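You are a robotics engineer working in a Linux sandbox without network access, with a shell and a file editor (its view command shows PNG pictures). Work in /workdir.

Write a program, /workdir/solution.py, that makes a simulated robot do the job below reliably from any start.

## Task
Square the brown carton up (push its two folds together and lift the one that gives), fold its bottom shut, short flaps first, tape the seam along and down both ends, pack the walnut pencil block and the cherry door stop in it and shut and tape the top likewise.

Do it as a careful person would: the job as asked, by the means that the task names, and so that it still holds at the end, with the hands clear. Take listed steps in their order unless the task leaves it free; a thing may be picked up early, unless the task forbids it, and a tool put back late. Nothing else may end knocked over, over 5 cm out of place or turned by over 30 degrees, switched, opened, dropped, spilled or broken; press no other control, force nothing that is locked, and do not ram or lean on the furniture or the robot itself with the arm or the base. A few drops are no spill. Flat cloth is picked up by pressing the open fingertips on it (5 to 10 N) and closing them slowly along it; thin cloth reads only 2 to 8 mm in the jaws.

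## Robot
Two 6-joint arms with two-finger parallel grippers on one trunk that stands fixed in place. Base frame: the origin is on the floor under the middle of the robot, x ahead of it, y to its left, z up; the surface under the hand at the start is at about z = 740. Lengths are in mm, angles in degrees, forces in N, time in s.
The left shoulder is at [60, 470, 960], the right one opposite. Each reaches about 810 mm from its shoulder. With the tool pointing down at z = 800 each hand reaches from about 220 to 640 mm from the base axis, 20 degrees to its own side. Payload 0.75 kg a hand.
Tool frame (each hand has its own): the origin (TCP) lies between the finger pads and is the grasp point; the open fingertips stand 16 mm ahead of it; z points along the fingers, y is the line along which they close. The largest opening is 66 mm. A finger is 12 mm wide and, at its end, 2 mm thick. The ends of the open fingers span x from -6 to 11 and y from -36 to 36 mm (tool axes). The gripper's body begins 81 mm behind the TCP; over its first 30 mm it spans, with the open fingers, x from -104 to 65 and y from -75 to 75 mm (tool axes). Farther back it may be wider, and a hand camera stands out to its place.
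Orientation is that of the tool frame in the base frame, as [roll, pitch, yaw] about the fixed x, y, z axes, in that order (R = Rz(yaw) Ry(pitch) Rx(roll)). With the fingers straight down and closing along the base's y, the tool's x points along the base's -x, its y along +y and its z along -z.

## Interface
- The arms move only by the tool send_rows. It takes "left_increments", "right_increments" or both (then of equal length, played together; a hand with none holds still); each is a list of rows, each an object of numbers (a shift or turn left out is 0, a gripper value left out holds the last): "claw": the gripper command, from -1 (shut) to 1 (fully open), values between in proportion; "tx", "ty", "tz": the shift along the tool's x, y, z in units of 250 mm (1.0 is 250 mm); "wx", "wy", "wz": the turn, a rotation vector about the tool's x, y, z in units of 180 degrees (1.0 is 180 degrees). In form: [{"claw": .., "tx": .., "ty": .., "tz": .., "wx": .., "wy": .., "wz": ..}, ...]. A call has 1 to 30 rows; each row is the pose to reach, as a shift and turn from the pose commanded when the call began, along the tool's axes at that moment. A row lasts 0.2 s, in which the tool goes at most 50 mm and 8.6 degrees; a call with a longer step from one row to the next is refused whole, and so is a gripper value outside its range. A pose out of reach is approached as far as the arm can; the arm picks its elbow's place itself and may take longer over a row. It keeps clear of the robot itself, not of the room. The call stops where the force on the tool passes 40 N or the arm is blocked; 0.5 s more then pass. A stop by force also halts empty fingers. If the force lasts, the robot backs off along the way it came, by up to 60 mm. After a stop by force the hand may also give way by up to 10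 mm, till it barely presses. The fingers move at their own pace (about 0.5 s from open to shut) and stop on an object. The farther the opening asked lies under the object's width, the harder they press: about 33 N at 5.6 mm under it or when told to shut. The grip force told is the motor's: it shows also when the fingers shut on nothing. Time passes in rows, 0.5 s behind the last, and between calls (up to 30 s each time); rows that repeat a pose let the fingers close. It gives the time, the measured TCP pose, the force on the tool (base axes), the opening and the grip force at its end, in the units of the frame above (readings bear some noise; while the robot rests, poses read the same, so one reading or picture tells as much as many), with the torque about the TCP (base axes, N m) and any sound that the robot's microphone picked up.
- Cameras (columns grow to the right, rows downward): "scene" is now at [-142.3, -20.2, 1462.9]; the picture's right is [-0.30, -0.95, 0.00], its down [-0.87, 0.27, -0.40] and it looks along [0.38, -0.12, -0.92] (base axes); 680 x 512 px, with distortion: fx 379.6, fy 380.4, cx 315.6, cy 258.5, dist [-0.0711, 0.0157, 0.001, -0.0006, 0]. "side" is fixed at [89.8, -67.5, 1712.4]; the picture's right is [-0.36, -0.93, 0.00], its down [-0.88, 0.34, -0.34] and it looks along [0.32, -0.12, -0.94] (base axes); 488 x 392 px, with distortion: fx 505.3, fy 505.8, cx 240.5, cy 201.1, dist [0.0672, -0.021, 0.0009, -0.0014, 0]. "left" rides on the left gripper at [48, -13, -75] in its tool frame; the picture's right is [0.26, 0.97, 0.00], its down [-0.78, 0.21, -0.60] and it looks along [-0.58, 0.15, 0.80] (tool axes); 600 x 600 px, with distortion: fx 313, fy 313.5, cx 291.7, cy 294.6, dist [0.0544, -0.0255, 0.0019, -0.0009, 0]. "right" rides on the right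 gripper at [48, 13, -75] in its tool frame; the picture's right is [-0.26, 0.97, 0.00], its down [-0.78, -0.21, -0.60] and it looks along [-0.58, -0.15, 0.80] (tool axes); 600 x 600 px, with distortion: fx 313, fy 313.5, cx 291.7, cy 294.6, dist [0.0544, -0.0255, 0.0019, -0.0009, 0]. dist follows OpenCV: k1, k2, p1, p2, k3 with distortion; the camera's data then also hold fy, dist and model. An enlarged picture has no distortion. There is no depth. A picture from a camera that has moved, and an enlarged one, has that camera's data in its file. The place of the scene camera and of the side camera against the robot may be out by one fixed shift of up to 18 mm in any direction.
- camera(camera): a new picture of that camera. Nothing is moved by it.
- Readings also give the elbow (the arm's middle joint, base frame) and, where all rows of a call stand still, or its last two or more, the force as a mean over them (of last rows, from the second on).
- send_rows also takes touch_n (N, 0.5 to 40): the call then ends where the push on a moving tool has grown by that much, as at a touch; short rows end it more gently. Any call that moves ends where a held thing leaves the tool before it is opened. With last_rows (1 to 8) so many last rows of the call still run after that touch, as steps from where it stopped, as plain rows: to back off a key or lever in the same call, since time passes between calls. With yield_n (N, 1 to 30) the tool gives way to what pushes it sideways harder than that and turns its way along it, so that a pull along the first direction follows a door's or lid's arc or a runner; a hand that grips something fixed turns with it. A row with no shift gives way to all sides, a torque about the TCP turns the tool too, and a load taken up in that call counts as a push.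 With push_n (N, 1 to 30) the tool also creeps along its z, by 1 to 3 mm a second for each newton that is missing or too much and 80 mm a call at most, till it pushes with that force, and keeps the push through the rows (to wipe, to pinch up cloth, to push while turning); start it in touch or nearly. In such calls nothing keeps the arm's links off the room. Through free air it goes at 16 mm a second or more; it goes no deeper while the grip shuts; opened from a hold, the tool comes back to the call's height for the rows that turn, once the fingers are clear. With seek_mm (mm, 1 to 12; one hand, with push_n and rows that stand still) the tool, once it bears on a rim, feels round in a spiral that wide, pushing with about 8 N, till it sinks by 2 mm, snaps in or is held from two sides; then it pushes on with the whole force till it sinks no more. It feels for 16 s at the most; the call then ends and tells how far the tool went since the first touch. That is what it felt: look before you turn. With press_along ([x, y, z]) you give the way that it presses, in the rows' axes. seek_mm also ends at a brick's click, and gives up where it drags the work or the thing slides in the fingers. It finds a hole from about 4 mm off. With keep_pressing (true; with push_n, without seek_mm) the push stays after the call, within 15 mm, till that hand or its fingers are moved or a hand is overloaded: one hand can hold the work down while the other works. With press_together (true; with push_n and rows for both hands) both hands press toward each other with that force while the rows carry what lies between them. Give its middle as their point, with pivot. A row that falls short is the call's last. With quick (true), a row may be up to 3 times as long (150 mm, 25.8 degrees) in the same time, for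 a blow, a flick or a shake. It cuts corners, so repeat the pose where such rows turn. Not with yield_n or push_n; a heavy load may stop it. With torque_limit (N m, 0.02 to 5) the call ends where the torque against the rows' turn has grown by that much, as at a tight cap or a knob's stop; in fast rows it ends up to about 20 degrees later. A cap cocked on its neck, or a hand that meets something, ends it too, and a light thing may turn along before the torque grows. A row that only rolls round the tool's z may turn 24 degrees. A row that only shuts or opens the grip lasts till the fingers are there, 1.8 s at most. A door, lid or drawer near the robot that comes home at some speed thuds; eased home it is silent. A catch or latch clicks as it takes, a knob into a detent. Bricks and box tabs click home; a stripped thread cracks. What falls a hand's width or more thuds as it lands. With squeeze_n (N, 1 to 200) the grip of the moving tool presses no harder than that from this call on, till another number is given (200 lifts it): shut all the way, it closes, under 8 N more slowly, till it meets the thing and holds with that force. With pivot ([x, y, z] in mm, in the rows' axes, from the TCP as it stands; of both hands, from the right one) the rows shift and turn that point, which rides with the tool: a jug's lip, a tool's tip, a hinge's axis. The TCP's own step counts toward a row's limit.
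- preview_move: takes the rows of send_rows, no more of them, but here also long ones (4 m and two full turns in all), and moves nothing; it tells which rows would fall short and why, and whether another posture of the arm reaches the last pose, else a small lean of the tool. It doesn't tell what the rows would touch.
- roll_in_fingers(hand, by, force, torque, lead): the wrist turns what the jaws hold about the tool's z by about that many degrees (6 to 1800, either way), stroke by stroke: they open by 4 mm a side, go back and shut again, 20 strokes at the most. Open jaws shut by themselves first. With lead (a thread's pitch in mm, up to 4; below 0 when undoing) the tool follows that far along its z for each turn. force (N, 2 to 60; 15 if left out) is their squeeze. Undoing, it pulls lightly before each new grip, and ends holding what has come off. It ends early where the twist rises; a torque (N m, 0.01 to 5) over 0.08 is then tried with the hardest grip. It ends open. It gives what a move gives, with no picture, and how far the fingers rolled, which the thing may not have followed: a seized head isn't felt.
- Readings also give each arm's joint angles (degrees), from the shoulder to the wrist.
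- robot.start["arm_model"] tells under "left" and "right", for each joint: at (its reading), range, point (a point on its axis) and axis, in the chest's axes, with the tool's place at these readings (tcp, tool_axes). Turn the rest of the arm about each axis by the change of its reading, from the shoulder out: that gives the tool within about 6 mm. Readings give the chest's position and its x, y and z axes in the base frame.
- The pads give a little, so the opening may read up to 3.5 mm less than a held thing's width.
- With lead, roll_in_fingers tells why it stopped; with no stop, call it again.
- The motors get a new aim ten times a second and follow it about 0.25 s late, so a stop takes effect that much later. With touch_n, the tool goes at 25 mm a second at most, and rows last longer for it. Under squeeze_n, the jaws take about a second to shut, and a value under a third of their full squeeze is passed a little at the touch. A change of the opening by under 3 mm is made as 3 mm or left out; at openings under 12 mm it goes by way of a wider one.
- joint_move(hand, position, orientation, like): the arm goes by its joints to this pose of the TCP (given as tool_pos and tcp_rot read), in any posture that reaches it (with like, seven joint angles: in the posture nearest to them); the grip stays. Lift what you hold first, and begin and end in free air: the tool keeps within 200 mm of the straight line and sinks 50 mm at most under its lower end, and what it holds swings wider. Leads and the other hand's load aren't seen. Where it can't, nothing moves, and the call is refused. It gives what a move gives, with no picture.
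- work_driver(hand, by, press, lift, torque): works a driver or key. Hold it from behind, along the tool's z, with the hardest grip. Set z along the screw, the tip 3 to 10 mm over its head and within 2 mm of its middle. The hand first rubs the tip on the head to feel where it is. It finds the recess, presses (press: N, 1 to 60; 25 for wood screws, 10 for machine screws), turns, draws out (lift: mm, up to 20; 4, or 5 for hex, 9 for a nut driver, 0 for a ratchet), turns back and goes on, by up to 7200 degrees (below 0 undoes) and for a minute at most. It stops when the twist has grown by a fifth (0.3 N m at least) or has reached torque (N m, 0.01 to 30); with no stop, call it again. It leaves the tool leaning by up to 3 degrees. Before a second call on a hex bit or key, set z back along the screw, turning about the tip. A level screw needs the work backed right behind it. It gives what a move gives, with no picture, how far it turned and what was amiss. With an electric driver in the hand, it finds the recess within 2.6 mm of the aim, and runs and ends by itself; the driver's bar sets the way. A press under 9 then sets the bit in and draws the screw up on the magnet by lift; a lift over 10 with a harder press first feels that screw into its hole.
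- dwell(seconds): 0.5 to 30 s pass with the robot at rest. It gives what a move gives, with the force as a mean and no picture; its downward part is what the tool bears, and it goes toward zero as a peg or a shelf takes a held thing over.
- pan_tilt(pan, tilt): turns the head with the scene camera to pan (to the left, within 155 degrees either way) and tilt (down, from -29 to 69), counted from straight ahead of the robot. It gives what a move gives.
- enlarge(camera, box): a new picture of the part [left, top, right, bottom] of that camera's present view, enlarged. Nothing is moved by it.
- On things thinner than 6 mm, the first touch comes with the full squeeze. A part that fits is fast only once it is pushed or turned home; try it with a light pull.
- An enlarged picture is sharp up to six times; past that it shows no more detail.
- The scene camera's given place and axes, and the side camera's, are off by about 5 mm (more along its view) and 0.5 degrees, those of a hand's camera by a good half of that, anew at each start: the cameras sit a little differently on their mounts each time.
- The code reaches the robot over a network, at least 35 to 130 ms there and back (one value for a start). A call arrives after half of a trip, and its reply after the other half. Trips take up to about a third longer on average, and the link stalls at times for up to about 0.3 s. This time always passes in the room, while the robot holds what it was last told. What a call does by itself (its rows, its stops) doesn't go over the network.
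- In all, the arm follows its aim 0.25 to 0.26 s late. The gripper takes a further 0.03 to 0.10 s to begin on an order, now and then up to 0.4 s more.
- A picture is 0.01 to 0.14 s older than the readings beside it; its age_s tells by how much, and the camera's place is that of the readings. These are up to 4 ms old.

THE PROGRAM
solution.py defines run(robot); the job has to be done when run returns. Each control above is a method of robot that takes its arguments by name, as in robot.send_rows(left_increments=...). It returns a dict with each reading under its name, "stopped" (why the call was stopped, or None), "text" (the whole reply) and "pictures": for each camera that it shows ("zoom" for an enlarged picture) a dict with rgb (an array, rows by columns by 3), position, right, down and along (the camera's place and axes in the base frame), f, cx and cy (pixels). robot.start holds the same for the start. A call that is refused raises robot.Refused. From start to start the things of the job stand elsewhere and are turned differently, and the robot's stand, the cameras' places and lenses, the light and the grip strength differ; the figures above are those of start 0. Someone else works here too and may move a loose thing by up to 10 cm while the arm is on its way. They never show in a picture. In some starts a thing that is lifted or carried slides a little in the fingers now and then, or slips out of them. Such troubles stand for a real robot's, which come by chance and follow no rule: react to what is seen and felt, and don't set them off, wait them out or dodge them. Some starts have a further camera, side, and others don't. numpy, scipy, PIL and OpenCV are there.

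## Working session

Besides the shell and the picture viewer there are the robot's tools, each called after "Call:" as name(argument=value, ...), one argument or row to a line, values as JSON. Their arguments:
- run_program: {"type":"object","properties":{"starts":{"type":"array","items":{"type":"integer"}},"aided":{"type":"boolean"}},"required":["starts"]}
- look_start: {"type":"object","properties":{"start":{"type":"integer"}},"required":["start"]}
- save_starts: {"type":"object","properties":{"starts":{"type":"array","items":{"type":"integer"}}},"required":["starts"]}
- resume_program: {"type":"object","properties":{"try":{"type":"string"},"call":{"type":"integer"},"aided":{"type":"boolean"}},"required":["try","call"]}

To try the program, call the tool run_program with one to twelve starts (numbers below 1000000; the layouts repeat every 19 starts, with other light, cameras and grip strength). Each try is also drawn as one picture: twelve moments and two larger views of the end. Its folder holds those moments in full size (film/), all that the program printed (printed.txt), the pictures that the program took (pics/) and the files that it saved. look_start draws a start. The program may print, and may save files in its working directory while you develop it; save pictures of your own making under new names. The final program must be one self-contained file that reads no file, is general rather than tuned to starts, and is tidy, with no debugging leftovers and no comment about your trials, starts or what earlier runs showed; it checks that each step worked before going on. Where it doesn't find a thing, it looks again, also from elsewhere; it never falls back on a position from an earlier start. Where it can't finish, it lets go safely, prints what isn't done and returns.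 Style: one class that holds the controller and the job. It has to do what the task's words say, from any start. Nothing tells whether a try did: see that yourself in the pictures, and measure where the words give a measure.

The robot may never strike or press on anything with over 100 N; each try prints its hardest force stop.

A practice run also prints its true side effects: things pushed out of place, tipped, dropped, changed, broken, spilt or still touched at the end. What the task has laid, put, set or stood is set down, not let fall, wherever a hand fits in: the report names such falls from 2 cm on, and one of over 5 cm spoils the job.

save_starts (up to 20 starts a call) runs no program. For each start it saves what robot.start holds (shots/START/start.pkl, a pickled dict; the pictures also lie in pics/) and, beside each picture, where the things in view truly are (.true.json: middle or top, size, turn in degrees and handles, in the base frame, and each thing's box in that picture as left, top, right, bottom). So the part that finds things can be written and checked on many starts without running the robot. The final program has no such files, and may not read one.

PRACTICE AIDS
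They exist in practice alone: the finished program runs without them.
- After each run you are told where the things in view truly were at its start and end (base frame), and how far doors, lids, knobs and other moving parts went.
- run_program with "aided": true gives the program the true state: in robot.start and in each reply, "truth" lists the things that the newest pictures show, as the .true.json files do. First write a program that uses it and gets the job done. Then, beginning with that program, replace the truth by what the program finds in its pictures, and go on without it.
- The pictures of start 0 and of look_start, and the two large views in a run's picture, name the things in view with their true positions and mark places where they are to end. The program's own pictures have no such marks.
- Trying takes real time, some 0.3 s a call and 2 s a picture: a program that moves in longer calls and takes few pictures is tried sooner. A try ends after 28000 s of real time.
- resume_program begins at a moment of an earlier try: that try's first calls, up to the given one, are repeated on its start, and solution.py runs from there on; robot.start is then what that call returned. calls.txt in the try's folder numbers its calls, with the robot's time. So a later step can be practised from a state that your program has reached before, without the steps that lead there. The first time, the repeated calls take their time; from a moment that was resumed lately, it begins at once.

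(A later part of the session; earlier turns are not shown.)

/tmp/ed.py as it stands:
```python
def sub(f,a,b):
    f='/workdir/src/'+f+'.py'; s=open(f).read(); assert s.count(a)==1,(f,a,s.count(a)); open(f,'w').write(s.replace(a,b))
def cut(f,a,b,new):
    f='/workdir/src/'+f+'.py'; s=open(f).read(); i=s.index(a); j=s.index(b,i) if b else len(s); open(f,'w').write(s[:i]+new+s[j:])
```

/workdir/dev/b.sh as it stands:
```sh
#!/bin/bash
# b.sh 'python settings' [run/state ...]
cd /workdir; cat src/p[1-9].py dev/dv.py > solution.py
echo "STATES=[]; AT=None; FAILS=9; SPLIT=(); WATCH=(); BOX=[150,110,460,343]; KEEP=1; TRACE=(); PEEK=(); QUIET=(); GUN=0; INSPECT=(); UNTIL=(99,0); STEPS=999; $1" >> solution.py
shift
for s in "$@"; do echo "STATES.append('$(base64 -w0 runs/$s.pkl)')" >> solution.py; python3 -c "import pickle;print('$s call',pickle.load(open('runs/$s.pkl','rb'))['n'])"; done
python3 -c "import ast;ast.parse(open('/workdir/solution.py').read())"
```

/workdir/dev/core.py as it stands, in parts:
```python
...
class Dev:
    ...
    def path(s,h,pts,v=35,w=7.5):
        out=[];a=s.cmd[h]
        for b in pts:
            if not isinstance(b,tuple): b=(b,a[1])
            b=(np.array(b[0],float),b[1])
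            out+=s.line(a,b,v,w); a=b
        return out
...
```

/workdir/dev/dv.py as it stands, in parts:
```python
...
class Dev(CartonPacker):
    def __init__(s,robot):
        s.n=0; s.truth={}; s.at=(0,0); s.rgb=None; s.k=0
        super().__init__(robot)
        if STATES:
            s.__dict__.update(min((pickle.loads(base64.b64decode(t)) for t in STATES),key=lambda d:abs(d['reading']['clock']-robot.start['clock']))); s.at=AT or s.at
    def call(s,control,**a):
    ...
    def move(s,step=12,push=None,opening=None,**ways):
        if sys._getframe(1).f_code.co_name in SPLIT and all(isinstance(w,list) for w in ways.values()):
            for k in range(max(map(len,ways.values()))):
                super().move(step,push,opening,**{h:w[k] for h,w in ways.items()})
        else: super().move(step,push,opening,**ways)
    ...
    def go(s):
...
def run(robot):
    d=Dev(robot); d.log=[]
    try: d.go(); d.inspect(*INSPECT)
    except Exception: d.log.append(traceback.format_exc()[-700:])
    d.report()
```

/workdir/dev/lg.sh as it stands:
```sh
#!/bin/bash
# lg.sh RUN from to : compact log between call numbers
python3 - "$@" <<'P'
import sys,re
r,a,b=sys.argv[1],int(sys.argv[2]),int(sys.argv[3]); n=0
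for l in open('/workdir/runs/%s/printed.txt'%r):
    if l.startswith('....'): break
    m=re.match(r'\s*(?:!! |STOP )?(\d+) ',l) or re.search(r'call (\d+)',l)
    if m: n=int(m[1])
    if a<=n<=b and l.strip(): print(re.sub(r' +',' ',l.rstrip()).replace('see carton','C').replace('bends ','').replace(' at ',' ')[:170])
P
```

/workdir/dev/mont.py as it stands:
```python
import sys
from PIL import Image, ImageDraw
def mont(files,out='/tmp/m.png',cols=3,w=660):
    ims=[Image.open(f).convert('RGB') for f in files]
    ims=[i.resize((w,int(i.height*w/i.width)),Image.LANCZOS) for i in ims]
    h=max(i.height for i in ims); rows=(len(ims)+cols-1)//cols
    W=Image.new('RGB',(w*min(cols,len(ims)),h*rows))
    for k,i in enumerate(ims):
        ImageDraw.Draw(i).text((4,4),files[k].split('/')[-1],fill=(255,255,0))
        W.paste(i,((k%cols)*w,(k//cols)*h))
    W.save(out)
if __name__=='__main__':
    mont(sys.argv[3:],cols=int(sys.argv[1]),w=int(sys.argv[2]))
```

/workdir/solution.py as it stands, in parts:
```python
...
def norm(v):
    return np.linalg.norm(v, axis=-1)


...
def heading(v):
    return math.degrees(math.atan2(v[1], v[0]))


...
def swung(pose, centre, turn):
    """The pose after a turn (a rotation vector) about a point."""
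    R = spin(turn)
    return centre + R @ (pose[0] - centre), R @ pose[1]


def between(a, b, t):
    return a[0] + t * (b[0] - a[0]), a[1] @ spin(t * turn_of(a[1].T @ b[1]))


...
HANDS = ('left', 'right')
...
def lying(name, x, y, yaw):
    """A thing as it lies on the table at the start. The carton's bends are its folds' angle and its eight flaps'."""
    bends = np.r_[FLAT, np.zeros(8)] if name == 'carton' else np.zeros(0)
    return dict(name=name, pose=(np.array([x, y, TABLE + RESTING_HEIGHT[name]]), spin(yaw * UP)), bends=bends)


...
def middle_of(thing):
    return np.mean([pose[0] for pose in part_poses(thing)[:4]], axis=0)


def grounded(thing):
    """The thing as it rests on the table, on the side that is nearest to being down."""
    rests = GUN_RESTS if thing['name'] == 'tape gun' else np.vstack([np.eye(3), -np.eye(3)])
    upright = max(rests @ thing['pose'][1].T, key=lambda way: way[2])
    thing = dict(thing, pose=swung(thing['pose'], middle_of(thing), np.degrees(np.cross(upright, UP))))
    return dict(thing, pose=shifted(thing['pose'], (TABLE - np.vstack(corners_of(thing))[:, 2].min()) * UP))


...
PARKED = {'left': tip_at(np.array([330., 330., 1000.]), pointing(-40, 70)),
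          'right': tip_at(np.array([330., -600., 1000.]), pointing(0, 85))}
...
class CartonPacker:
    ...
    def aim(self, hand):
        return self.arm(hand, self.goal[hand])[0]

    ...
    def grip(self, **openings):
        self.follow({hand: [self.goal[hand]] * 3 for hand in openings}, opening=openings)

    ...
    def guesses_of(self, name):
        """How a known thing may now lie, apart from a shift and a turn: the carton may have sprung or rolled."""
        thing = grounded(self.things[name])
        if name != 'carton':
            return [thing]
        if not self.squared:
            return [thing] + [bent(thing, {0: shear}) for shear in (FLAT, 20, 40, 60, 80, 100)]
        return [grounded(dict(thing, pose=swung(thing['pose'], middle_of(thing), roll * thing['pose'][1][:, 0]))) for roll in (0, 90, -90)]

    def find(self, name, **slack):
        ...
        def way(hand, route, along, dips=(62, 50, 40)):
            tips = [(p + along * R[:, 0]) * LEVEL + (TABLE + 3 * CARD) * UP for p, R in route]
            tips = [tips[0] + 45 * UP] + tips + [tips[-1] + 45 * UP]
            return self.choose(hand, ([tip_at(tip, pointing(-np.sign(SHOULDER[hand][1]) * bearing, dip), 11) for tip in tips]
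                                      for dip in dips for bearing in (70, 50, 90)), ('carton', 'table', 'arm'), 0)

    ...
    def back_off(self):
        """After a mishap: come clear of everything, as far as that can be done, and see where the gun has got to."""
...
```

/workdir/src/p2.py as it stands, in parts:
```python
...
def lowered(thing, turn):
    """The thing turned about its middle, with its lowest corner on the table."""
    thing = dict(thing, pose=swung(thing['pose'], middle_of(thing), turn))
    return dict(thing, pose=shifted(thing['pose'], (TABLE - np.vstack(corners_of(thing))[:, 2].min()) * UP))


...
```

```bash
cd /workdir; sed -n 1,75p src/p5.py; sed -n 87,249p src/p5.py
```

```text
    # ------------------------------------------------------------ squaring the carton

    def survey(self):
        self.call('pan_tilt', pan=-12, tilt=52)
        self.park()
        self.view('scene')
        for name in SEARCH:
            self.find(name)
        self.find_table_edge()

    def expect(self, angles):
        self.things['carton'] = bent(self.things['carton'], angles)

    def ducked(self, pose, angle):
        """The left hand's pose with its wrist lowered about its fingertips."""
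        return swung(pose, self.tip('left', pose), angle * unit(np.cross(pose[1][:, 2], UP)))

    @staticmethod
    def unbracing(brace, along):
        """The left hand's way from the lying carton's foot. Straight up, its camera would catch in the carton's mouth."""
        return [shifted(brace, up * UP - out * along - far * brace[1][:, 2]) for out, far, up in ((18, 0, 6), (26, 55, 8), (45, 70, 60))]

    def fold_way(self, hand, carton):
        """A hand's poses above, beside and at its fold of the flat carton, with its tips on the table. The left one
        must also be able to duck there, and to leave."""
        along, floor = carton['pose'][1][:, 0], carton['pose'][0] * LEVEL + TABLE * UP

        def approach(pose, out):
            return [shifted(pose, 12 * out + 35 * UP), shifted(pose, 12 * out), pose]

        if hand == 'left':
            poses = [tip_at(floor - (LONG + 3) * along, pointing(heading(along) + skew, 52, roll))
                     for skew in (10, -10, 28, -28, 42) for roll in (-90, 90)]
            ways = (approach(pose, -along) + [low] + self.unbracing(low, along) for pose in poses for low in [self.ducked(pose, 9)])
        else:
            ways = (approach(tip_at(floor + (LONG + 2 * SHORT + 3 + 11 * sin(dip)) * along, pointing(heading(along) + 160, dip), 11), along)
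                    for dip in (56, 66))
        return self.choose(hand, ways, ('carton', 'table', 'arm'), 0)

    def squaring_ease(self, flat, least=0.):
        """How much room a flat carton has for the hands and for leaning over, up to 1; 0 if no more than the least."""
        merit = distance([skin(boxes_of(bent(flat, {0: shear}))) for shear in (FLAT, 145)], self.thing_boxes('carton')).min() / 25
        for hand in HANDS:
            way = merit > least and self.fold_way(hand, flat)
            merit = min(merit, self.ease(hand, way, ('carton', 'table', 'arm'), 0)) if way else 0.
        return merit if merit > least else 0.

    def squaring_place(self, least=0., farthest=-235):
        """The best pose for the flat carton, no farther to the right than given; None if none has more than the least ease."""
        best, chosen = least, None
        for x, y in sorted(itertools.product((370, 395, 420), range(farthest, 0, 15)), key=lambda at: math.dist(at, (395, -100))):
            flat = lying('carton', x, y, -90)
            merit = self.squaring_ease(flat, best + .1)
            if merit:
                best, chosen = merit, flat['pose']
        return chosen

    def clear_table(self):
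        """Set items aside on bare table, if they keep the carton from coming within easy reach of both hands."""
        for name in SEARCH:
            self.find(name)
        view, swept = self.view('scene'), [skin(boxes_of(bent(lying('carton', 395, -130, -90), {0: shear}))) for shear in (FLAT, 145)]
        disc = np.array([far * toward(bearing) for far in (20, 45, 70, 95) for bearing in range(0, 360, 15)])

        def cost(spot):
            colours = sample(view['log'], project(view['lens'], self.camera_pose(view), (*spot, TABLE) + disc[None]))[0]
            return 2000 * colours[:, 1:].std(0).sum() + math.dist(spot, (350, 250))

        spots = sorted(itertools.product(self.table_edge + np.arange(70, 200, 25), range(200, 351, 25)), key=cost)
        for name in sorted(ITEMS, key=lambda name: distance(swept, boxes_of(self.things[name])).min()):
            if not self.squaring_place(.5, -175):
                self.carry(self.find(name), self.free_places(self.things[name], spots, 55))
                self.find(name, shift=12., turn=8.)

    def drag(self, goal):
        """Slide the flat carton under the shut fingertips. They hold best when they stand steeply, so the right hand
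        works alone until the left one can reach the carton like that."""
        carton = self.things['carton']
        route, shift = self.sliding_route(carton, goal), middle_of(dict(carton, pose=goal)) - middle_of(carton)

        def way(hand, route, along, dips=(62, 50, 40)):
            tips = [(p + along * R[:, 0]) * LEVEL + (TABLE + 3 * CARD) * UP for p, R in route]
            tips = [tips[0] + 45 * UP] + tips + [tips[-1] + 45 * UP]
            return self.choose(hand, ([tip_at(tip, pointing(-np.sign(SHOULDER[hand][1]) * bearing, dip), 11) for tip in tips]
                                      for dip in dips for bearing in (70, 50, 90)), ('carton', 'table', 'arm'), 0)

        left = way('left', route, -60, (62,)) or way('left', route, -85, (62, 56)) or norm(shift) < 25 and way('left', route, -85)
        ways = {'left': left, 'right': way('right', route, 155)}
        if not all(ways.values()):
            ways = {'right': way('right', self.sliding_route(carton, shifted(carton['pose'], shift)), SHORT)}
        if not all(ways.values()):
            raise RuntimeError('the carton is out of reach')
        for hand in ways:
            self.travel(hand, ways[hand][0], 0)
        self.still_there('carton', 8)
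        self.move(10, **{hand: ways[hand][1] for hand in ways})
        felt = self.press(**dict.fromkeys(ways, -11 * UP))
        self.move(12, **{hand: [shifted(pose, felt[hand]) for pose in ways[hand][2:-1]] for hand in ways})
        for _ in range(2):  # the soft arms trail behind
            self.nudge(6, **{hand: np.clip(self.tip(hand, ways[hand][-2]) - self.tip(hand, self.pose(hand)), -15, 15) * LEVEL for hand in ways})
        self.things['carton'] = dict(carton, pose=(goal if len(ways) > 1 else shifted(carton['pose'], shift)))
        self.relax(**{hand: ways[hand][-1] for hand in ways})
        self.park()

    def bring_near(self):
        """Bring the flat carton to where both hands reach its folds."""
        self.clear_table()
        goal = self.squaring_place(.5, -175) or self.squaring_place()
        if not goal:
            raise RuntimeError('there is no room to square the carton')
        for attempt in range(5):
            carton = self.find('carton', shift=12., turn=6.)
            off = self.steps(carton['pose'], goal, 15, 5)
            if off == 1 or off == 2 and attempt > 1 and self.squaring_ease(carton, .8 - .15 * attempt):
                return
            if attempt and not self.calibrated.issuperset(HANDS):
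                self.calibrate(4)
            self.drag(goal)
        raise RuntimeError('the carton does not slide into place')

    def pop_open(self):
        """Push the flat carton's folds together and lift the one that gives."""
        if self.find('carton', folds=12.)['bends'][0] > 12:
            return
        if not self.squaring_ease(self.things['carton'], .1):
            self.bring_near()
        along, ways = self.things['carton']['pose'][1][:, 0], {hand: self.fold_way(hand, self.things['carton']) for hand in HANDS}
        if not all(ways.values()):
            raise RuntimeError('the folds are out of reach')
        for hand in HANDS:
            self.travel(hand, ways[hand][0], 0)
        self.still_there('carton', 4)
        self.move(8, **{hand: ways[hand][1] for hand in HANDS})
        self.press(left=-7 * UP, right=-7 * UP)
        floor = {hand: self.tip(hand, self.pose(hand))[2] for hand in HANDS}

        def skimming(hand, height, share):
            place, R = between(*ways[hand][1:3], share)
            return place * LEVEL + (self.aim(hand)[0][2] + .8 * (floor[hand] + height - self.tip(hand, self.pose(hand))[2])) * UP, R

        for heights in ((1.5, 1.5), (1.5, 3.5), (3.5, .5)):
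            self.relax(4, **{hand: shifted(self.aim(hand), 4 * UP) for hand in HANDS})
            for share in (0, .2, .4, 1):
                self.move(4, **{hand: skimming(hand, height, share) for hand, height in zip(HANDS, heights)})
            start = self.aim('right')
            for force, lift in ((12, 0), (18, 9), (24, 17), (26, 26)):
                push = force * unit(360 * along + lift * UP)
                self.move(3, {'left': push, 'right': -push}, left=self.aim('left'), right=shifted(start, lift * UP))
            flat = self.things['carton']
            self.expect({0: 13})
            if self.see('carton', folds=8.) and self.things['carton']['bends'][0] > 10:
                break
            self.things['carton'] = flat
            self.move(3, {'left': 8 * along, 'right': -8 * along}, left=self.aim('left'), right=start)
        else:
            raise RuntimeError('no fold of the carton gives')

        def lifted(shear):
            return shifted(start, 2 * SHORT * ((cos(shear) - 1) * along + sin(shear) * UP) - 3 * UP)

        for shear, force in ((25, 15), (38, 9), (52, 5), (66, 2)):
            self.move(8, {'left': force * along, 'right': -force * along}, left=self.aim('left'), right=lifted(shear))
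        self.bear(left=0 * along)
        self.relax(8, right=[lifted(shear) for shear in (55, 45, 35, 25)] + [shifted(lifted(22), 25 * along + up * UP) for up in (0, 70)])
        self.expect({0: 22})
        # The left fingertips may be wedged in the fold; opening frees them
        self.move(4, opening={'left': 10.}, left=shifted(self.pose('left'), 3 * UP))
        self.grip(left=10.)
        self.move(4, left=shifted(self.aim('left'), 4 * UP - 16 * along))
        self.grip(left=0.)

    def unbrace(self, along):
        """Take the left hand from the lying carton's foot; the right one's pressure must keep it there."""
        way = self.unbracing(self.aim('left'), along)
        self.see('carton', folds=5.)
        self.relax(4, left=way[0])
        self.still_there('carton', 6, folds=5.)
        self.move(15, left=way[1:])
        self.park('left')

    def lean_over(self, seconds):
        """Take the lying carton's upper right fold between the right hand's open fingers, and hold its walls
        leaning the other way for a while, so that the folds take a set."""
        carton, peak = self.things['carton'], 134.
        (origin, R), shear = carton['pose'], carton['bends'][0]
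        along, braced = R[:, 0], shear < 70

        def at(angle, above=0., back=0., axes=None):
            axes = way[0][1] if axes is None else axes
            inset = 17 + min(9, (13.6 * cos(angle) - CARD) / sin(angle)) - back
            tip = origin + (LONG + 2 * SHORT * cos(angle) - inset) * along + (2 * SHORT * sin(angle) + CARD + above) * UP
            return tip_at(tip, axes, sideways=12 * np.sign(axes[2, 1]))

        way = self.choose('right', ([at(shear, 45, 50, axes)] + [at(angle, 0, 0, axes) for angle in np.linspace(shear, peak, 5)]
                                    for skew in (170, 155, 185) for roll in (-90, 90)
                                    for axes in [pointing(heading(along) + skew, 45, roll)]), ('carton', 'arm'), 24)
        brace = braced and self.fold_way('left', carton)
        if not way or brace is None:
            raise RuntimeError('the walls are out of reach')
        if braced and self.steps(self.aim('left'), brace[1], 20, 20) > 1:
            self.travel('left', brace[0], 0)
        self.travel('right', way[0], 24)
        self.still_there('carton')
        if braced:
            self.move(6, left=brace[1])
            self.relax(4, left=shifted(brace[2], self.press(left=-5 * UP)['left'] + UP))
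        self.move(10, right=at(shear, 6, 40))
        self.settle('right')
        self.move(6, right=[at(shear, 6, 12), at(shear)])
        for angle, force, duck in ((shear + 10, 10, 0), (55, 7, 4.5), (72, 6, 4.5), (95, 5, 0)) if braced else ():
            push = force * unit(2 * (LONG + SHORT * cos(angle)) * along + 2 * SHORT * sin(angle) * UP)
            self.move(6, {'left': push * LEVEL - 4 * UP, 'right': -push},
                      left=self.ducked(self.aim('left'), duck), right=at(max(angle, shear + 10)))
        self.expect({0: 92})
        self.bear(right=-3 * along - 20 * UP)
        if braced:
            self.unbrace(along)
        self.move(6, {'right': -12 * UP}, right=[at(98), at(106)])
        self.move(8, {'right': -5 * UP}, right=[at(angle) for angle in np.linspace(106, peak, 5)[1:]])
        self.call('dwell', seconds=seconds)
        self.move(8, {'right': 0 * UP}, right=[at(angle, up, up) for angle, up in zip(np.linspace(peak, 90, 5), (0, 4, 8, 12, 20))])
        self.move(15, right=at(90, 60, 60))

    def square(self):
        """Bend the opened carton's folds until it stays square."""
        for attempt in range(7):
            shear = self.find('carton', folds=12., shift=12.)['bends'][0]
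            if shear > 89 - attempt:
                self.squared = True
                return self.park()
            if shear < 12:
                raise RuntimeError('the carton has fallen flat')
            self.lean_over(float(np.clip((90 - shear) / 2, 1, 4 + attempt)))
        raise RuntimeError('the carton does not stay square')

    # ------------------------------------------------------------ turning the carton
```

```bash
cd /workdir; dev/lg.sh 117_start174 384 435 | cut -c1-150 | head -24; grep -h "search carton" runs/11[47]_start*/printed.txt | awk '$1>130' | cut -c1-175 | sed 's/bends.*true//' | head -30; cd runs/117_start174; python3 ../../dev/mont.py 3 500 v0401s.jpg v0403s.jpg fail0404.jpg
```

```text
== 9_0 face_untaped_end call 384 t 829 cpu 69
 385 C 0.70 [376,-139,867] yaw -93 [88,90,90,90,90,1,0,1,-1] true [88,90,90,90,90,1,2,0,0] err [4,-7,0] [4,-7,1]
 386 C 0.70 [376,-139,867] yaw -93 [88,90,90,90,90,1,0,1,-1] true [88,?,?,90,90,?,?,0,0] err [4,-8,1] [4,-7,1]
 394 C 0.70 [376,-139,867] yaw -93 [88,90,90,90,90,1,0,1,-1] true [88,90,90,90,90,1,2,0,0] err [3,-7,1] [4,-7,1]
 401 C 0.39 FAIL [388,-174,866] yaw -39 [88,90,90,90,90,1,0,1,-1] true [88,90,90,90,90,1,1,0,0] err [30,18,0] [9,-13,0]
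 402 search carton 0.65 [378,-216,819] yaw -29 [88,90,90,90,90,1,0,1,-1] true [88,90,90,90,90,1,1,0,0] err [10,-38,-47] [9,-40,-46]
 403 C 0.69 [374,-215,818] yaw -29 [88,90,90,90,90,1,0,1,-1] true [88,90,90,90,90,1,1,0,0] err [5,-38,-48] [6,-38,-47]
!! 404 9_0 the left hand finds no free way face_untaped_end:1881 swivel:1425 travel:915 [88,90,90,90,90,1,1,0,0]
== 9_0 face_untaped_end call 410 t 897 cpu 90
 411 C 0.52 [373,-214,818] yaw -28 [88,90,89,90,90,1,0,1,-1] true [?,90,90,90,90,1,?,?,0] err [6,-37,-48]
 412 C 0.53 [374,-214,818] yaw -28 [88,90,89,90,90,1,0,1,-1] true [?,90,?,?,90,1,?,?,0] err [6,-37,-48]
!! 413 9_0 the left hand finds no free way face_untaped_end:1881 swivel:1425 travel:915 [?,90,?,?,90,1,?,?,0]
== 9_0 face_untaped_end call 415 t 916 cpu 105
 416 C 0.53 [374,-214,818] yaw -28 [88,90,89,90,90,1,0,1,-1] true [?,90,?,?,90,1,?,?,0] err [6,-37,-48]
 417 C 0.54 [374,-214,818] yaw -28 [88,90,89,90,90,1,0,1,-1] true [?,90,?,?,90,1,?,?,0] err [6,-36,-48]
!! 418 9_0 the left hand finds no free way face_untaped_end:1881 swivel:1425 travel:915 [?,90,?,?,90,1,?,?,0]
== 9_0 face_untaped_end call 420 t 933 cpu 120
 421 C 0.54 [374,-214,818] yaw -28 [88,90,89,90,90,1,0,1,-1] true [?,90,?,90,90,1,?,?,0] err [6,-36,-48]
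 422 C 0.54 [374,-214,818] yaw -28 [88,90,89,90,90,1,0,1,-1] true [?,90,?,90,90,1,?,?,0] err [6,-36,-48]
 434 C 0.56 [372,-217,818] yaw -29 [88,90,89,90,90,1,0,1,-1] true [88,90,90,90,90,1,1,0,0] err [5,-36,-47] [5,-37,-48]
!! 404 9_0 the left hand finds no free way face_untaped_end:1881 swivel:1425 travel:915 [88,90,90,90,90,1,1,0,0]
!! 413 9_0 the left hand finds no free way face_untaped_end:1881 swivel:1425 travel:915 [?,90,?,?,90,1,?,?,0]
!! 418 9_0 the left hand finds no free way face_untaped_end:1881 swivel:1425 travel:915 [?,90,?,?,90,1,?,?,0]
  196 search carton 0.92 at [397,-277,798] yaw -78  [?,0,0,?,0,?,0,?,0] err [2,4,1] [2,5,2]
  232 search carton 0.91 at [399,-281,797] yaw -78  [?,0,0,?,0,?,0,?,0] err [2,4,1] [2,5,1]
  269 search carton 0.91 at [397,-290,797] yaw -79  [?,0,1,?,0,?,0,?,0] err [3,3,1] [3,4,1]
  307 search carton 0.91 at [392,-271,797] yaw -80  [?,?,1,?,0,?,0,?,0] err [3,3,0] [3,5,1]
  194 search carton 0.89 at [368,-312,796] yaw -83  [40,0,0,0,0,?,0,?,0] err [1,0,4] [0,0,3]
  544 search carton 0.84 at [331,-149,821] yaw 91  [90,?,?,90,?,?,?,0,0] err [0,-2,2] [-1,-2,2]
  407 search carton 0.81 at [353,-152,867] yaw 94  [89,90,90,90,90,1,1,0,0] err [-6,4,1] [-9,3,1]
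  831 search carton 0.82 at [348,-145,798] yaw -93  [89,90,90,90,90,90,90,90,90] err [-10,5,6] [-11,5,6]
  401 search carton 0.76 at [352,-201,866] yaw 57  [89,90,90,90,90,0,1,0,0] err [0,-5,0] [0,-4,0]
  994 search carton 0.71 at [434,-58,795] yaw -100  [88,90,90,90,90,90,90,90,90] err [-5,3,3] [-2,3,3]
  1109 search carton 0.73 at [412,-54,795] yaw -94  [88,90,90,90,90,90,90,90,90] err [-5,2,4] [-3,3,3]
  402 search carton 0.65 at [378,-216,819] yaw -29  [88,90,90,90,90,1,1,0,0] err [10,-38,-47] [9,-40,-46]
  442 search carton 0.72 at [376,-177,867] yaw 52  [88,90,90,90,90,1,1,0,0] err [7,-8,1] [6,-7,0]
  190 search carton 0.90 at [404,-206,748] yaw -83  [?,?,0,?,0,?,?,?,?] err [2,0,3] [1,0,2]
```

View /tmp/m.png

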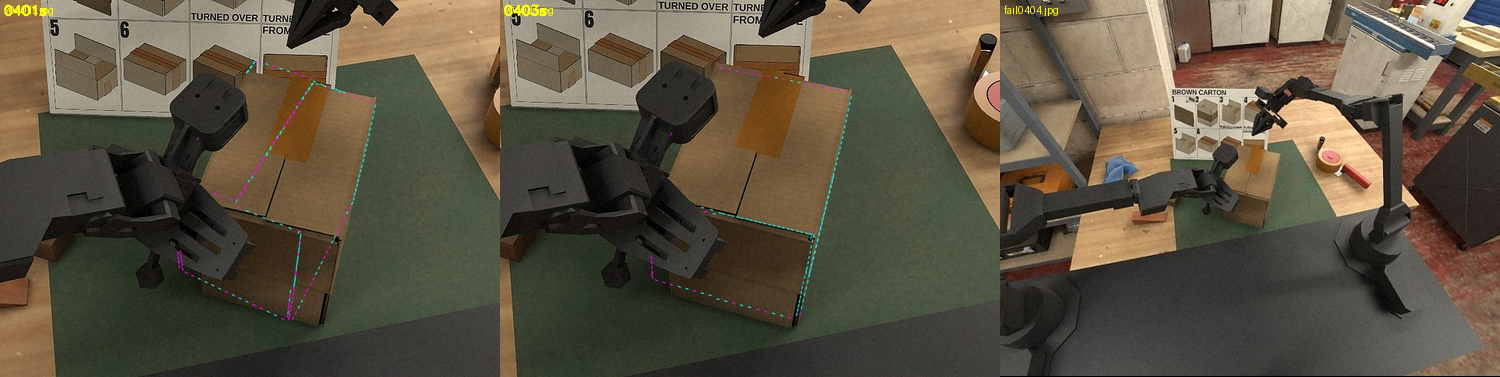

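```bash
cd /workdir; python3 - <<'E'
import sys; sys.path.insert(0,'/tmp')
from ed import *
sub('p4','''        """How a known thing may now lie, apart from a shift and a turn: the carton may have sprung or rolled."""''',
'''        """How a known thing may now lie, apart from a shift and a turn: the carton may have sprung or rolled.
        Whether it has rolled can only be told with the hands out of the way."""''')
sub('p4',"""        return [grounded(dict(thing, pose=swung(thing['pose'], middle_of(thing), roll * thing['pose'][1][:, 0]))) for roll in (0, 90, -90)]
""","""        clear = all(norm(self.aim(hand)[0] - PARKED[hand][0]) < 250 for hand in HANDS)
        return [lowered(thing, roll * thing['pose'][1][:, 0]) for roll in ((0, 90, -90) if clear else (0,))]
""")
s=open('dev/dv.py').read()
s=s.replace("""        if sys._getframe(1).f_code.co_name in SPLIT""","""        if DROPS and sys._getframe(1).f_code.co_name=='tear_off' and step==14:
            s.tears=getattr(s,'tears',0)+1; rng=np.random.default_rng(int(abs(s.gun_home[0][0])*100))
            due=(rng.integers(1,3),rng.integers(4,6)); fr=rng.uniform(.45,1.1,9)[s.tears%9]
            if s.tears in due:
                super().move(step,right=between(s.aim('right'),ways['right'],min(1,fr))); position,R=s.things['tape gun']['pose']
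                s.held['right']=None; s.grip(right=40.); s.things['tape gun']=lying('tape gun',*position[:2],heading(R[:,1])-90)
                raise RuntimeError('TEST DROP at %.2f'%fr)
        if sys._getframe(1).f_code.co_name in SPLIT""")
s=s.replace("""            s.__dict__.update(min(""","""            s.__dict__.update(min(""")
s=s.replace("try: d.go(); d.inspect","try:\n        if BACK: d.step_name='back_off'; d.back_off()\n        d.go(); d.inspect")
open('dev/dv.py','w').write(s)
s=open('dev/b.sh').read().replace("STATES=[];","STATES=[]; DROPS=0; BACK=0;"); open('dev/b.sh','w').write(s)
E
(python3 dev/dr.py 'range(11,15)' > /tmp/o1 2>&1 & python3 dev/dr.py 'range(15,19)' > /tmp/o2 2>&1; wait); cat /tmp/o1 /tmp/o2 | cut -c1-150; dev/b.sh "FAILS=16; DROPS=1; TRACE=('tape_half',); QUIET=('tear_off',)"; tail -c 600 solution.py
```

```text
11 52s rows 6796 [395,-175] [395,-150] [395,-150] [395,-150] ld rd lp rp
12 39s rows 6902 [370,-175] [395,-150] [395,-150] [395,-150] ld ld rd lp rp
13 40s rows 6765 [370,-145] [395,-150] [395,-150] [395,-150] ld rd lp rp
14 32s rows 6740 [370,-145] [375,-150] [375,-150] [375,-150] ld rd lp rp
lean_over:31 l body 4 [(7, 11), (7, 12), (7, 13), (7, 14)]
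unbrace:4 l body 4 [(7, 11), (7, 12), (7, 13), (7, 14)]
tape_half:14 r joint 3 [(2, 11), (3, 13), (4, 12)]
tape_half:18 r arm 4 [(6, 11), (6, 12), (6, 13), (6, 14)]
tape_half:20 r arm 4 [(6, 11), (6, 12), (6, 13), (6, 14)]
tape_half:22 r arm 4 [(8, 11), (8, 12), (8, 13), (8, 14)]
swivel:24 l joint 3 [(4, 11), (4, 12), (4, 13)]
pick:2 r joint 2 [(3, 13), (5, 11)]
lower_in:11 r things 4 [(4, 11), (4, 12), (4, 13), (4, 14)]
lower_in:13 r things 4 [(7, 11), (7, 12), (7, 13), (7, 14)]
swivel:26 r joint 4 [(1, 14), (4, 11), (4, 12), (4, 13)]
swivel:27 r joint 4 [(1, 14), (4, 11), (4, 12), (4, 13)]
fold_far_flap:8 r things 1 [(9, 13)]
release_flap:4 r things 1 [(9, 13)]
release_flap:5 r things 1 [(9, 13)]
lean_over:41 r joint 1 [(3, 14)]
tear_off:9 r joint 1 [(5, 14)]
swivel:31 l things 1 [(9, 14)]
swivel:29 r joint 1 [(4, 14)]
15 49s rows 6833 [395,-175] [395,-150] [395,-150] [395,-150] ld rd lp rp
16 43s rows 6909 [370,-175] [395,-150] [395,-150] [395,-150] ld ld rd lp rp
17 46s rows 6825 [420,-160] [395,-150] [395,-150] [395,-150] ld rd lp rp
18 30s rows 6627 [400,-240] [395,-150] [395,-150] [395,-150] ld rd lp rp
lean_over:31 l body 4 [(7, 15), (7, 16), (7, 17), (7, 18)]
unbrace:4 l body 4 [(7, 15), (7, 16), (7, 17), (7, 18)]
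tape_half:14 r joint 4 [(1, 16), (2, 15), (3, 17), (3, 18)]
tape_half:18 r arm 4 [(6, 15), (6, 16), (6, 17), (6, 18)]
tape_half:20 r arm 4 [(6, 15), (6, 16), (6, 17), (6, 18)]
tape_half:22 r arm 4 [(8, 15), (8, 16), (8, 17), (8, 18)]
swivel:24 l joint 4 [(4, 15), (4, 16), (4, 17), (4, 18)]
pick:2 r joint 1 [(4, 15)]
lower_in:9 r joint 2 [(0, 15), (1, 17)]
lower_in:11 r things 4 [(4, 15), (4, 16), (4, 17), (4, 18)]
lower_in:13 r things 4 [(6, 18), (7, 15), (7, 16), (7, 17)]
swivel:26 r joint 4 [(4, 15), (4, 16), (4, 17), (4, 18)]
swivel:27 r joint 4 [(4, 15), (4, 16), (4, 17), (4, 18)]
h)
    def report(s):
        print('\n'*1400); print(*s.log,sep='\n'); print('== end at',s.at,'call',s.n,'t %.0f'%s.reading['clock'])
import sys
def run(robot):
    d=Dev(robot); d.log=[]
    try:
        if BACK: d.step_name='back_off'; d.back_off()
        d.go(); d.inspect(*INSPECT)
    except Exception: d.log.append(traceback.format_exc()[-700:])
    d.report()
STATES=[]; DROPS=0; BACK=0; AT=None; FAILS=9; SPLIT=(); WATCH=(); BOX=[150,110,460,343]; KEEP=1; TRACE=(); PEEK=(); QUIET=(); GUN=0; INSPECT=(); UNTIL=(99,0); STEPS=999; FAILS=16; DROPS=1; TRACE=('tape_half',); QUIET=('tear_off',)
```

Call:
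run_program(
  starts=[182,183,184,185,186,187,188,189,190,191,192,193],
  aided=true,
)

```text
start 182: the program ran to its end; ended at 2451 s after 1116 calls; force stops 0; side effects: none; picture: runs/118_start182/film.png
truly, at the start (base frame, mm): brown carton middle [343.0, -165.0, 742.0], turned -82.0 degrees; walnut pencil block middle [503.0, 279.0, 759.0], turned 158.0 degrees; brown carton inside top [299.0, -172.0, 818.0], turned -82.0 degrees; cherry door stop middle [378.0, 283.0, 757.0], turned -92.0 degrees; brown carton left wall middle [338.0, -136.0, 748.0], turned to 2.0 degrees (shut 90.0, open 0.0); brown carton left top flap middle [422.0, -123.0, 748.0], turned to 0.0 degrees (shut 90.0, open 0.0); brown carton front top flap middle [431.0, -152.0, 742.0], turned to 0.0 degrees (shut 90.0, open 0.0); brown carton left bottom flap middle [254.0, -148.0, 748.0], turned to 0.0 degrees (shut 90.0, open 0.0); brown carton back wall middle [364.0, -314.0, 751.0], turned to 178.0 degrees (shut 90.0, open 0.0); brown carton front bottom flap middle [255.0, -178.0, 742.0], turned to 0.0 degrees (shut 90.0, open 0.0); brown carton back top flap middle [452.0, -301.0, 751.0], turned to 0.0 degrees (shut 90.0, open 0.0); brown carton back bottom flap middle [277.0, -327.0, 751.0], turned to 0.0 degrees (shut 90.0, open 0.0); red tape gun middle [463.0, -461.0, 769.0], turned 0.0 degrees; carton leaflet middle [750.0, -79.0, 873.0], turned -82.0 degrees
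truly, at the end (base frame, mm): brown carton middle [498.0, -150.0, 792.0], turned -93.0 degrees; walnut pencil block middle [415.0, -126.0, 765.0], turned 174.0 degrees; brown carton inside top [422.0, -146.0, 748.0], turned -93.0 degrees; cherry door stop middle [418.0, -171.0, 763.0], turned -6.0 degrees; red tape gun middle [463.0, -454.0, 769.0], turned 8.0 degrees; brown carton right wall middle [415.0, -255.0, 792.0], turned to 88.2 degrees (shut 90.0, open 0.0); brown carton right top flap middle [416.0, -217.0, 839.0], turned to 90.0 degrees (shut 90.0, open 0.0); blue buffing cloth middle [651.0, 455.0, 758.0], its own corners [[542.0, 426.0, 741.0], [650.0, 452.0, 741.0], [771.0, 522.0, 741.0], [674.0, 391.0, 741.0]], 26% lying open; brown carton left wall middle [427.0, -42.0, 792.0], turned to 88.2 degrees (shut 90.0, open 0.0)
truly, parts that move: brown carton left wall turns from 90 (shut) to 0 (open) degrees: 2 at the start, 2 to 135 on the way, 88.2 at the end; brown carton left top flap turns from 90 (shut) to 0 (open) degrees: 0 at the start, -0.2 to 134.2 on the way, 90 at the end; brown carton front top flap turns from 90 (shut) to 0 (open) degrees: 0 at the start, -0.6 to 90.3 on the way, 90.3 at the end; brown carton left bottom flap turns from 90 (shut) to 0 (open) degrees: 0 at the start, 0 to 137.1 on the way, 89.7 at the end; brown carton back wall turns from 90 (shut) to 0 (open) degrees: 178 at the start, 45 to 178 on the way, 91.8 at the end; brown carton front bottom flap turns from 90 (shut) to 0 (open) degrees: 0 at the start, -0.4 to 90.3 on the way, 90 at the end; brown carton back top flap turns from 90 (shut) to 0 (open) degrees: 0 at the start, -13.3 to 90.3 on the way, 90.3 at the end; brown carton back bottom flap turns from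 90 (shut) to 0 (open) degrees: 0 at the start, -13.1 to 90.3 on the way, 90 at the end
pivot 87 across -1 dip 71 roller [416,-415,813]
  1108 see tape gun 0.68 at [461,-455,768] yaw 8 err [-2,-1,-1] 0 tilt 0/0
== 17_1 mend_tail call 1108 t 2439 cpu 261
  1109 see carton 0.65 at [416,-148,793] yaw -93 bends [88,90,90,91,90,90,90,90,90] true [88,?,?,?,?,?,?,?,90] err [-6,0,0] [-5,0,1]
  1111 tape right True [58,59,55,59,-2,1,-1,0]
== 18_0 check_seam call 1112 t 2451 cpu 261
  1113 see carton 0.64 at [416,-148,793] yaw -93 bends [88,90,90,91,90,90,90,90,90] true [88,90,90,90,90,90,90,90,90] err [-6,0,0] [-5,0,1]
  1114 tape scene True [50,57,51,57,-1,1,-1,0]
  1115 see carton 0.64 at [416,-149,793] yaw -93 bends [88,90,90,91,90,90,90,90,90] true [88,?,?,?,?,?,?,?,90] err [-6,0,1] [-5,0,1]
  1116 tape scene True [27,47,28,47,0,1,-1,0]

























































































































































































































































































































































































































































































































































































































































































































































































































































































































































































































































































































































































































































































































































































































































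!! 462 9_4 TEST DROP at 0.56 tape_half:1902 tear_off:1867 move:2251 [88,90,90,90,90,1,1,0,0]
!! 677 12_0 the pencil block is no longer where it was pack:2074 pick:1687 still_there:1081 [88,90,90,90,90,1,0,0,0]
!! 878 14_5 TEST DROP at 1.05 tape_half:1902 tear_off:1867 move:2251 [88,90,90,90,90,90,90,90,90]
== end at (99, 0) call 1116 t 2451

start 183: the program ran to its end; ended at 2559 s after 1166 calls; force stops 0; side effects: none; picture: runs/118_start183/film.png
truly, at the start (base frame, mm): brown carton middle [418.0, -196.0, 742.0], turned -77.0 degrees; walnut pencil block middle [548.0, 84.0, 759.0], turned -54.0 degrees; brown carton inside top [375.0, -206.0, 818.0], turned -77.0 degrees; cherry door stop middle [403.0, 97.0, 757.0], turned -24.0 degrees; brown carton back bottom flap middle [365.0, -362.0, 751.0], turned to 0.0 degrees (shut 90.0, open 0.0); brown carton right bottom flap middle [376.0, -390.0, 744.0], turned to -0.0 degrees (shut 90.0, open 0.0); brown carton back wall middle [452.0, -342.0, 751.0], turned to 178.0 degrees (shut 90.0, open 0.0); brown carton front bottom flap middle [332.0, -216.0, 742.0], turned to 0.0 degrees (shut 90.0, open 0.0); brown carton right wall middle [459.0, -371.0, 744.0], turned to 2.0 degrees (shut 90.0, open 0.0); brown carton left bottom flap middle [329.0, -185.0, 748.0], turned to 0.0 degrees (shut 90.0, open 0.0); brown carton left wall middle [411.0, -166.0, 748.0], turned to 2.0 degrees (shut 90.0, open 0.0); brown carton back top flap middle [539.0, -322.0, 751.0], turned to 0.0 degrees (shut 90.0, open 0.0); brown carton right top flap middle [542.0, -352.0, 744.0], turned to -0.0 degrees (shut 90.0, open 0.0); brown carton front top flap middle [505.0, -175.0, 742.0], turned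 to 0.0 degrees (shut 90.0, open 0.0); brown carton left top flap middle [494.0, -147.0, 748.0], turned to 0.0 degrees (shut 90.0, open 0.0); red tape gun middle [493.0, -542.0, 769.0], turned 20.0 degrees
truly, at the end (base frame, mm): brown carton middle [486.0, -151.0, 792.0], turned -95.0 degrees; walnut pencil block middle [397.0, -126.0, 765.0], turned -9.0 degrees; brown carton inside top [409.0, -144.0, 748.0], turned -95.0 degrees; cherry door stop middle [399.0, -169.0, 763.0], turned -6.0 degrees; red tape gun middle [490.0, -538.0, 769.0], turned 27.0 degrees; brown carton right wall middle [400.0, -253.0, 792.0], turned to 88.4 degrees (shut 90.0, open 0.0); blue buffing cloth middle [651.0, 355.0, 758.0], its own corners [[542.0, 326.0, 741.0], [650.0, 352.0, 741.0], [771.0, 422.0, 741.0], [674.0, 291.0, 741.0]], 26% lying open; brown carton right top flap middle [402.0, -215.0, 839.0], turned to 90.0 degrees (shut 90.0, open 0.0); brown carton left wall middle [418.0, -40.0, 792.0], turned to 88.4 degrees (shut 90.0, open 0.0)
truly, parts that move: brown carton back bottom flap turns from 90 (shut) to 0 (open) degrees: 0 at the start, -13.4 to 90.3 on the way, 90 at the end; brown carton right bottom flap turns from 90 (shut) to 0 (open) degrees: -0 at the start, -0 to 137 on the way, 89.7 at the end; brown carton back wall turns from 90 (shut) to 0 (open) degrees: 178 at the start, 45 to 178 on the way, 91.6 at the end; brown carton front bottom flap turns from 90 (shut) to 0 (open) degrees: 0 at the start, -1.7 to 90.3 on the way, 90 at the end; brown carton right wall turns from 90 (shut) to 0 (open) degrees: 2 at the start, 2 to 135 on the way, 88.4 at the end; brown carton left bottom flap turns from 90 (shut) to 0 (open) degrees: 0 at the start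, -0.4 to 137.1 on the way, 89.7 at the end; brown carton left wall turns from 90 (shut) to 0 (open) degrees: 2 at the start, 2 to 135 on the way, 88.4 at the end; brown carton back top flap turns from 90 (shut) to 0 (open) degrees: 0 at the start, -13.5 to 90.3 on the way, 90.3 at the end
19 cpu 262
  1149 held 0.64 at [386,-402,963] yaw 81 err [-4,-1,-1] 0 tilt 88/88 in tool [1,7,104] [5,-92,-4] pivot 87 across 2 dip 72 roller [390,-407,813]
  1158 see tape gun 0.64 at [485,-540,768] yaw 26 err [-5,-2,-1] 0 tilt 0/0
== 17_1 mend_tail call 1158 t 2546 cpu 264
  1159 see carton 0.64 at [405,-148,793] yaw -95 bends [88,90,90,91,90,90,90,90,90] true [88,?,?,?,?,?,?,?,90] err [-3,-2,1] [-5,-2,1]
  1161 tape right True [58,61,57,61,-2,0,-1,1]
== 18_0 check_seam call 1162 t 2558 cpu 265
  1163 see carton 0.63 at [405,-148,792] yaw -95 bends [88,90,90,91,90,90,90,90,90] true [88,90,90,90,90,90,90,90,90] err [-3,-2,1] [-5,-2,0]
  1164 tape scene True [48,55,48,57,-1,1,-1,0]
  1165 see carton 0.62 at [405,-148,793] yaw -95 bends [88,90,90,91,90,90,90,90,90] true [88,?,?,?,?,?,?,?,90] err [-3,-2,1] [-5,-1,1]
  1166 tape scene True [25,45,27,45,-1,1,-1,1]




















































































































































































































































































































































































































































































































































































































































































































































































































































































































































































































































































































































































































































































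




































































































































































!! 486 9_4 TEST DROP at 1.04 tape_half:1902 tear_off:1867 move:2251 [88,90,90,90,90,1,1,0,0]
!! 917 14_5 TEST DROP at 0.65 tape_half:1902 tear_off:1867 move:2251 [88,90,90,90,90,90,90,90,90]
== end at (99, 0) call 1166 t 2558

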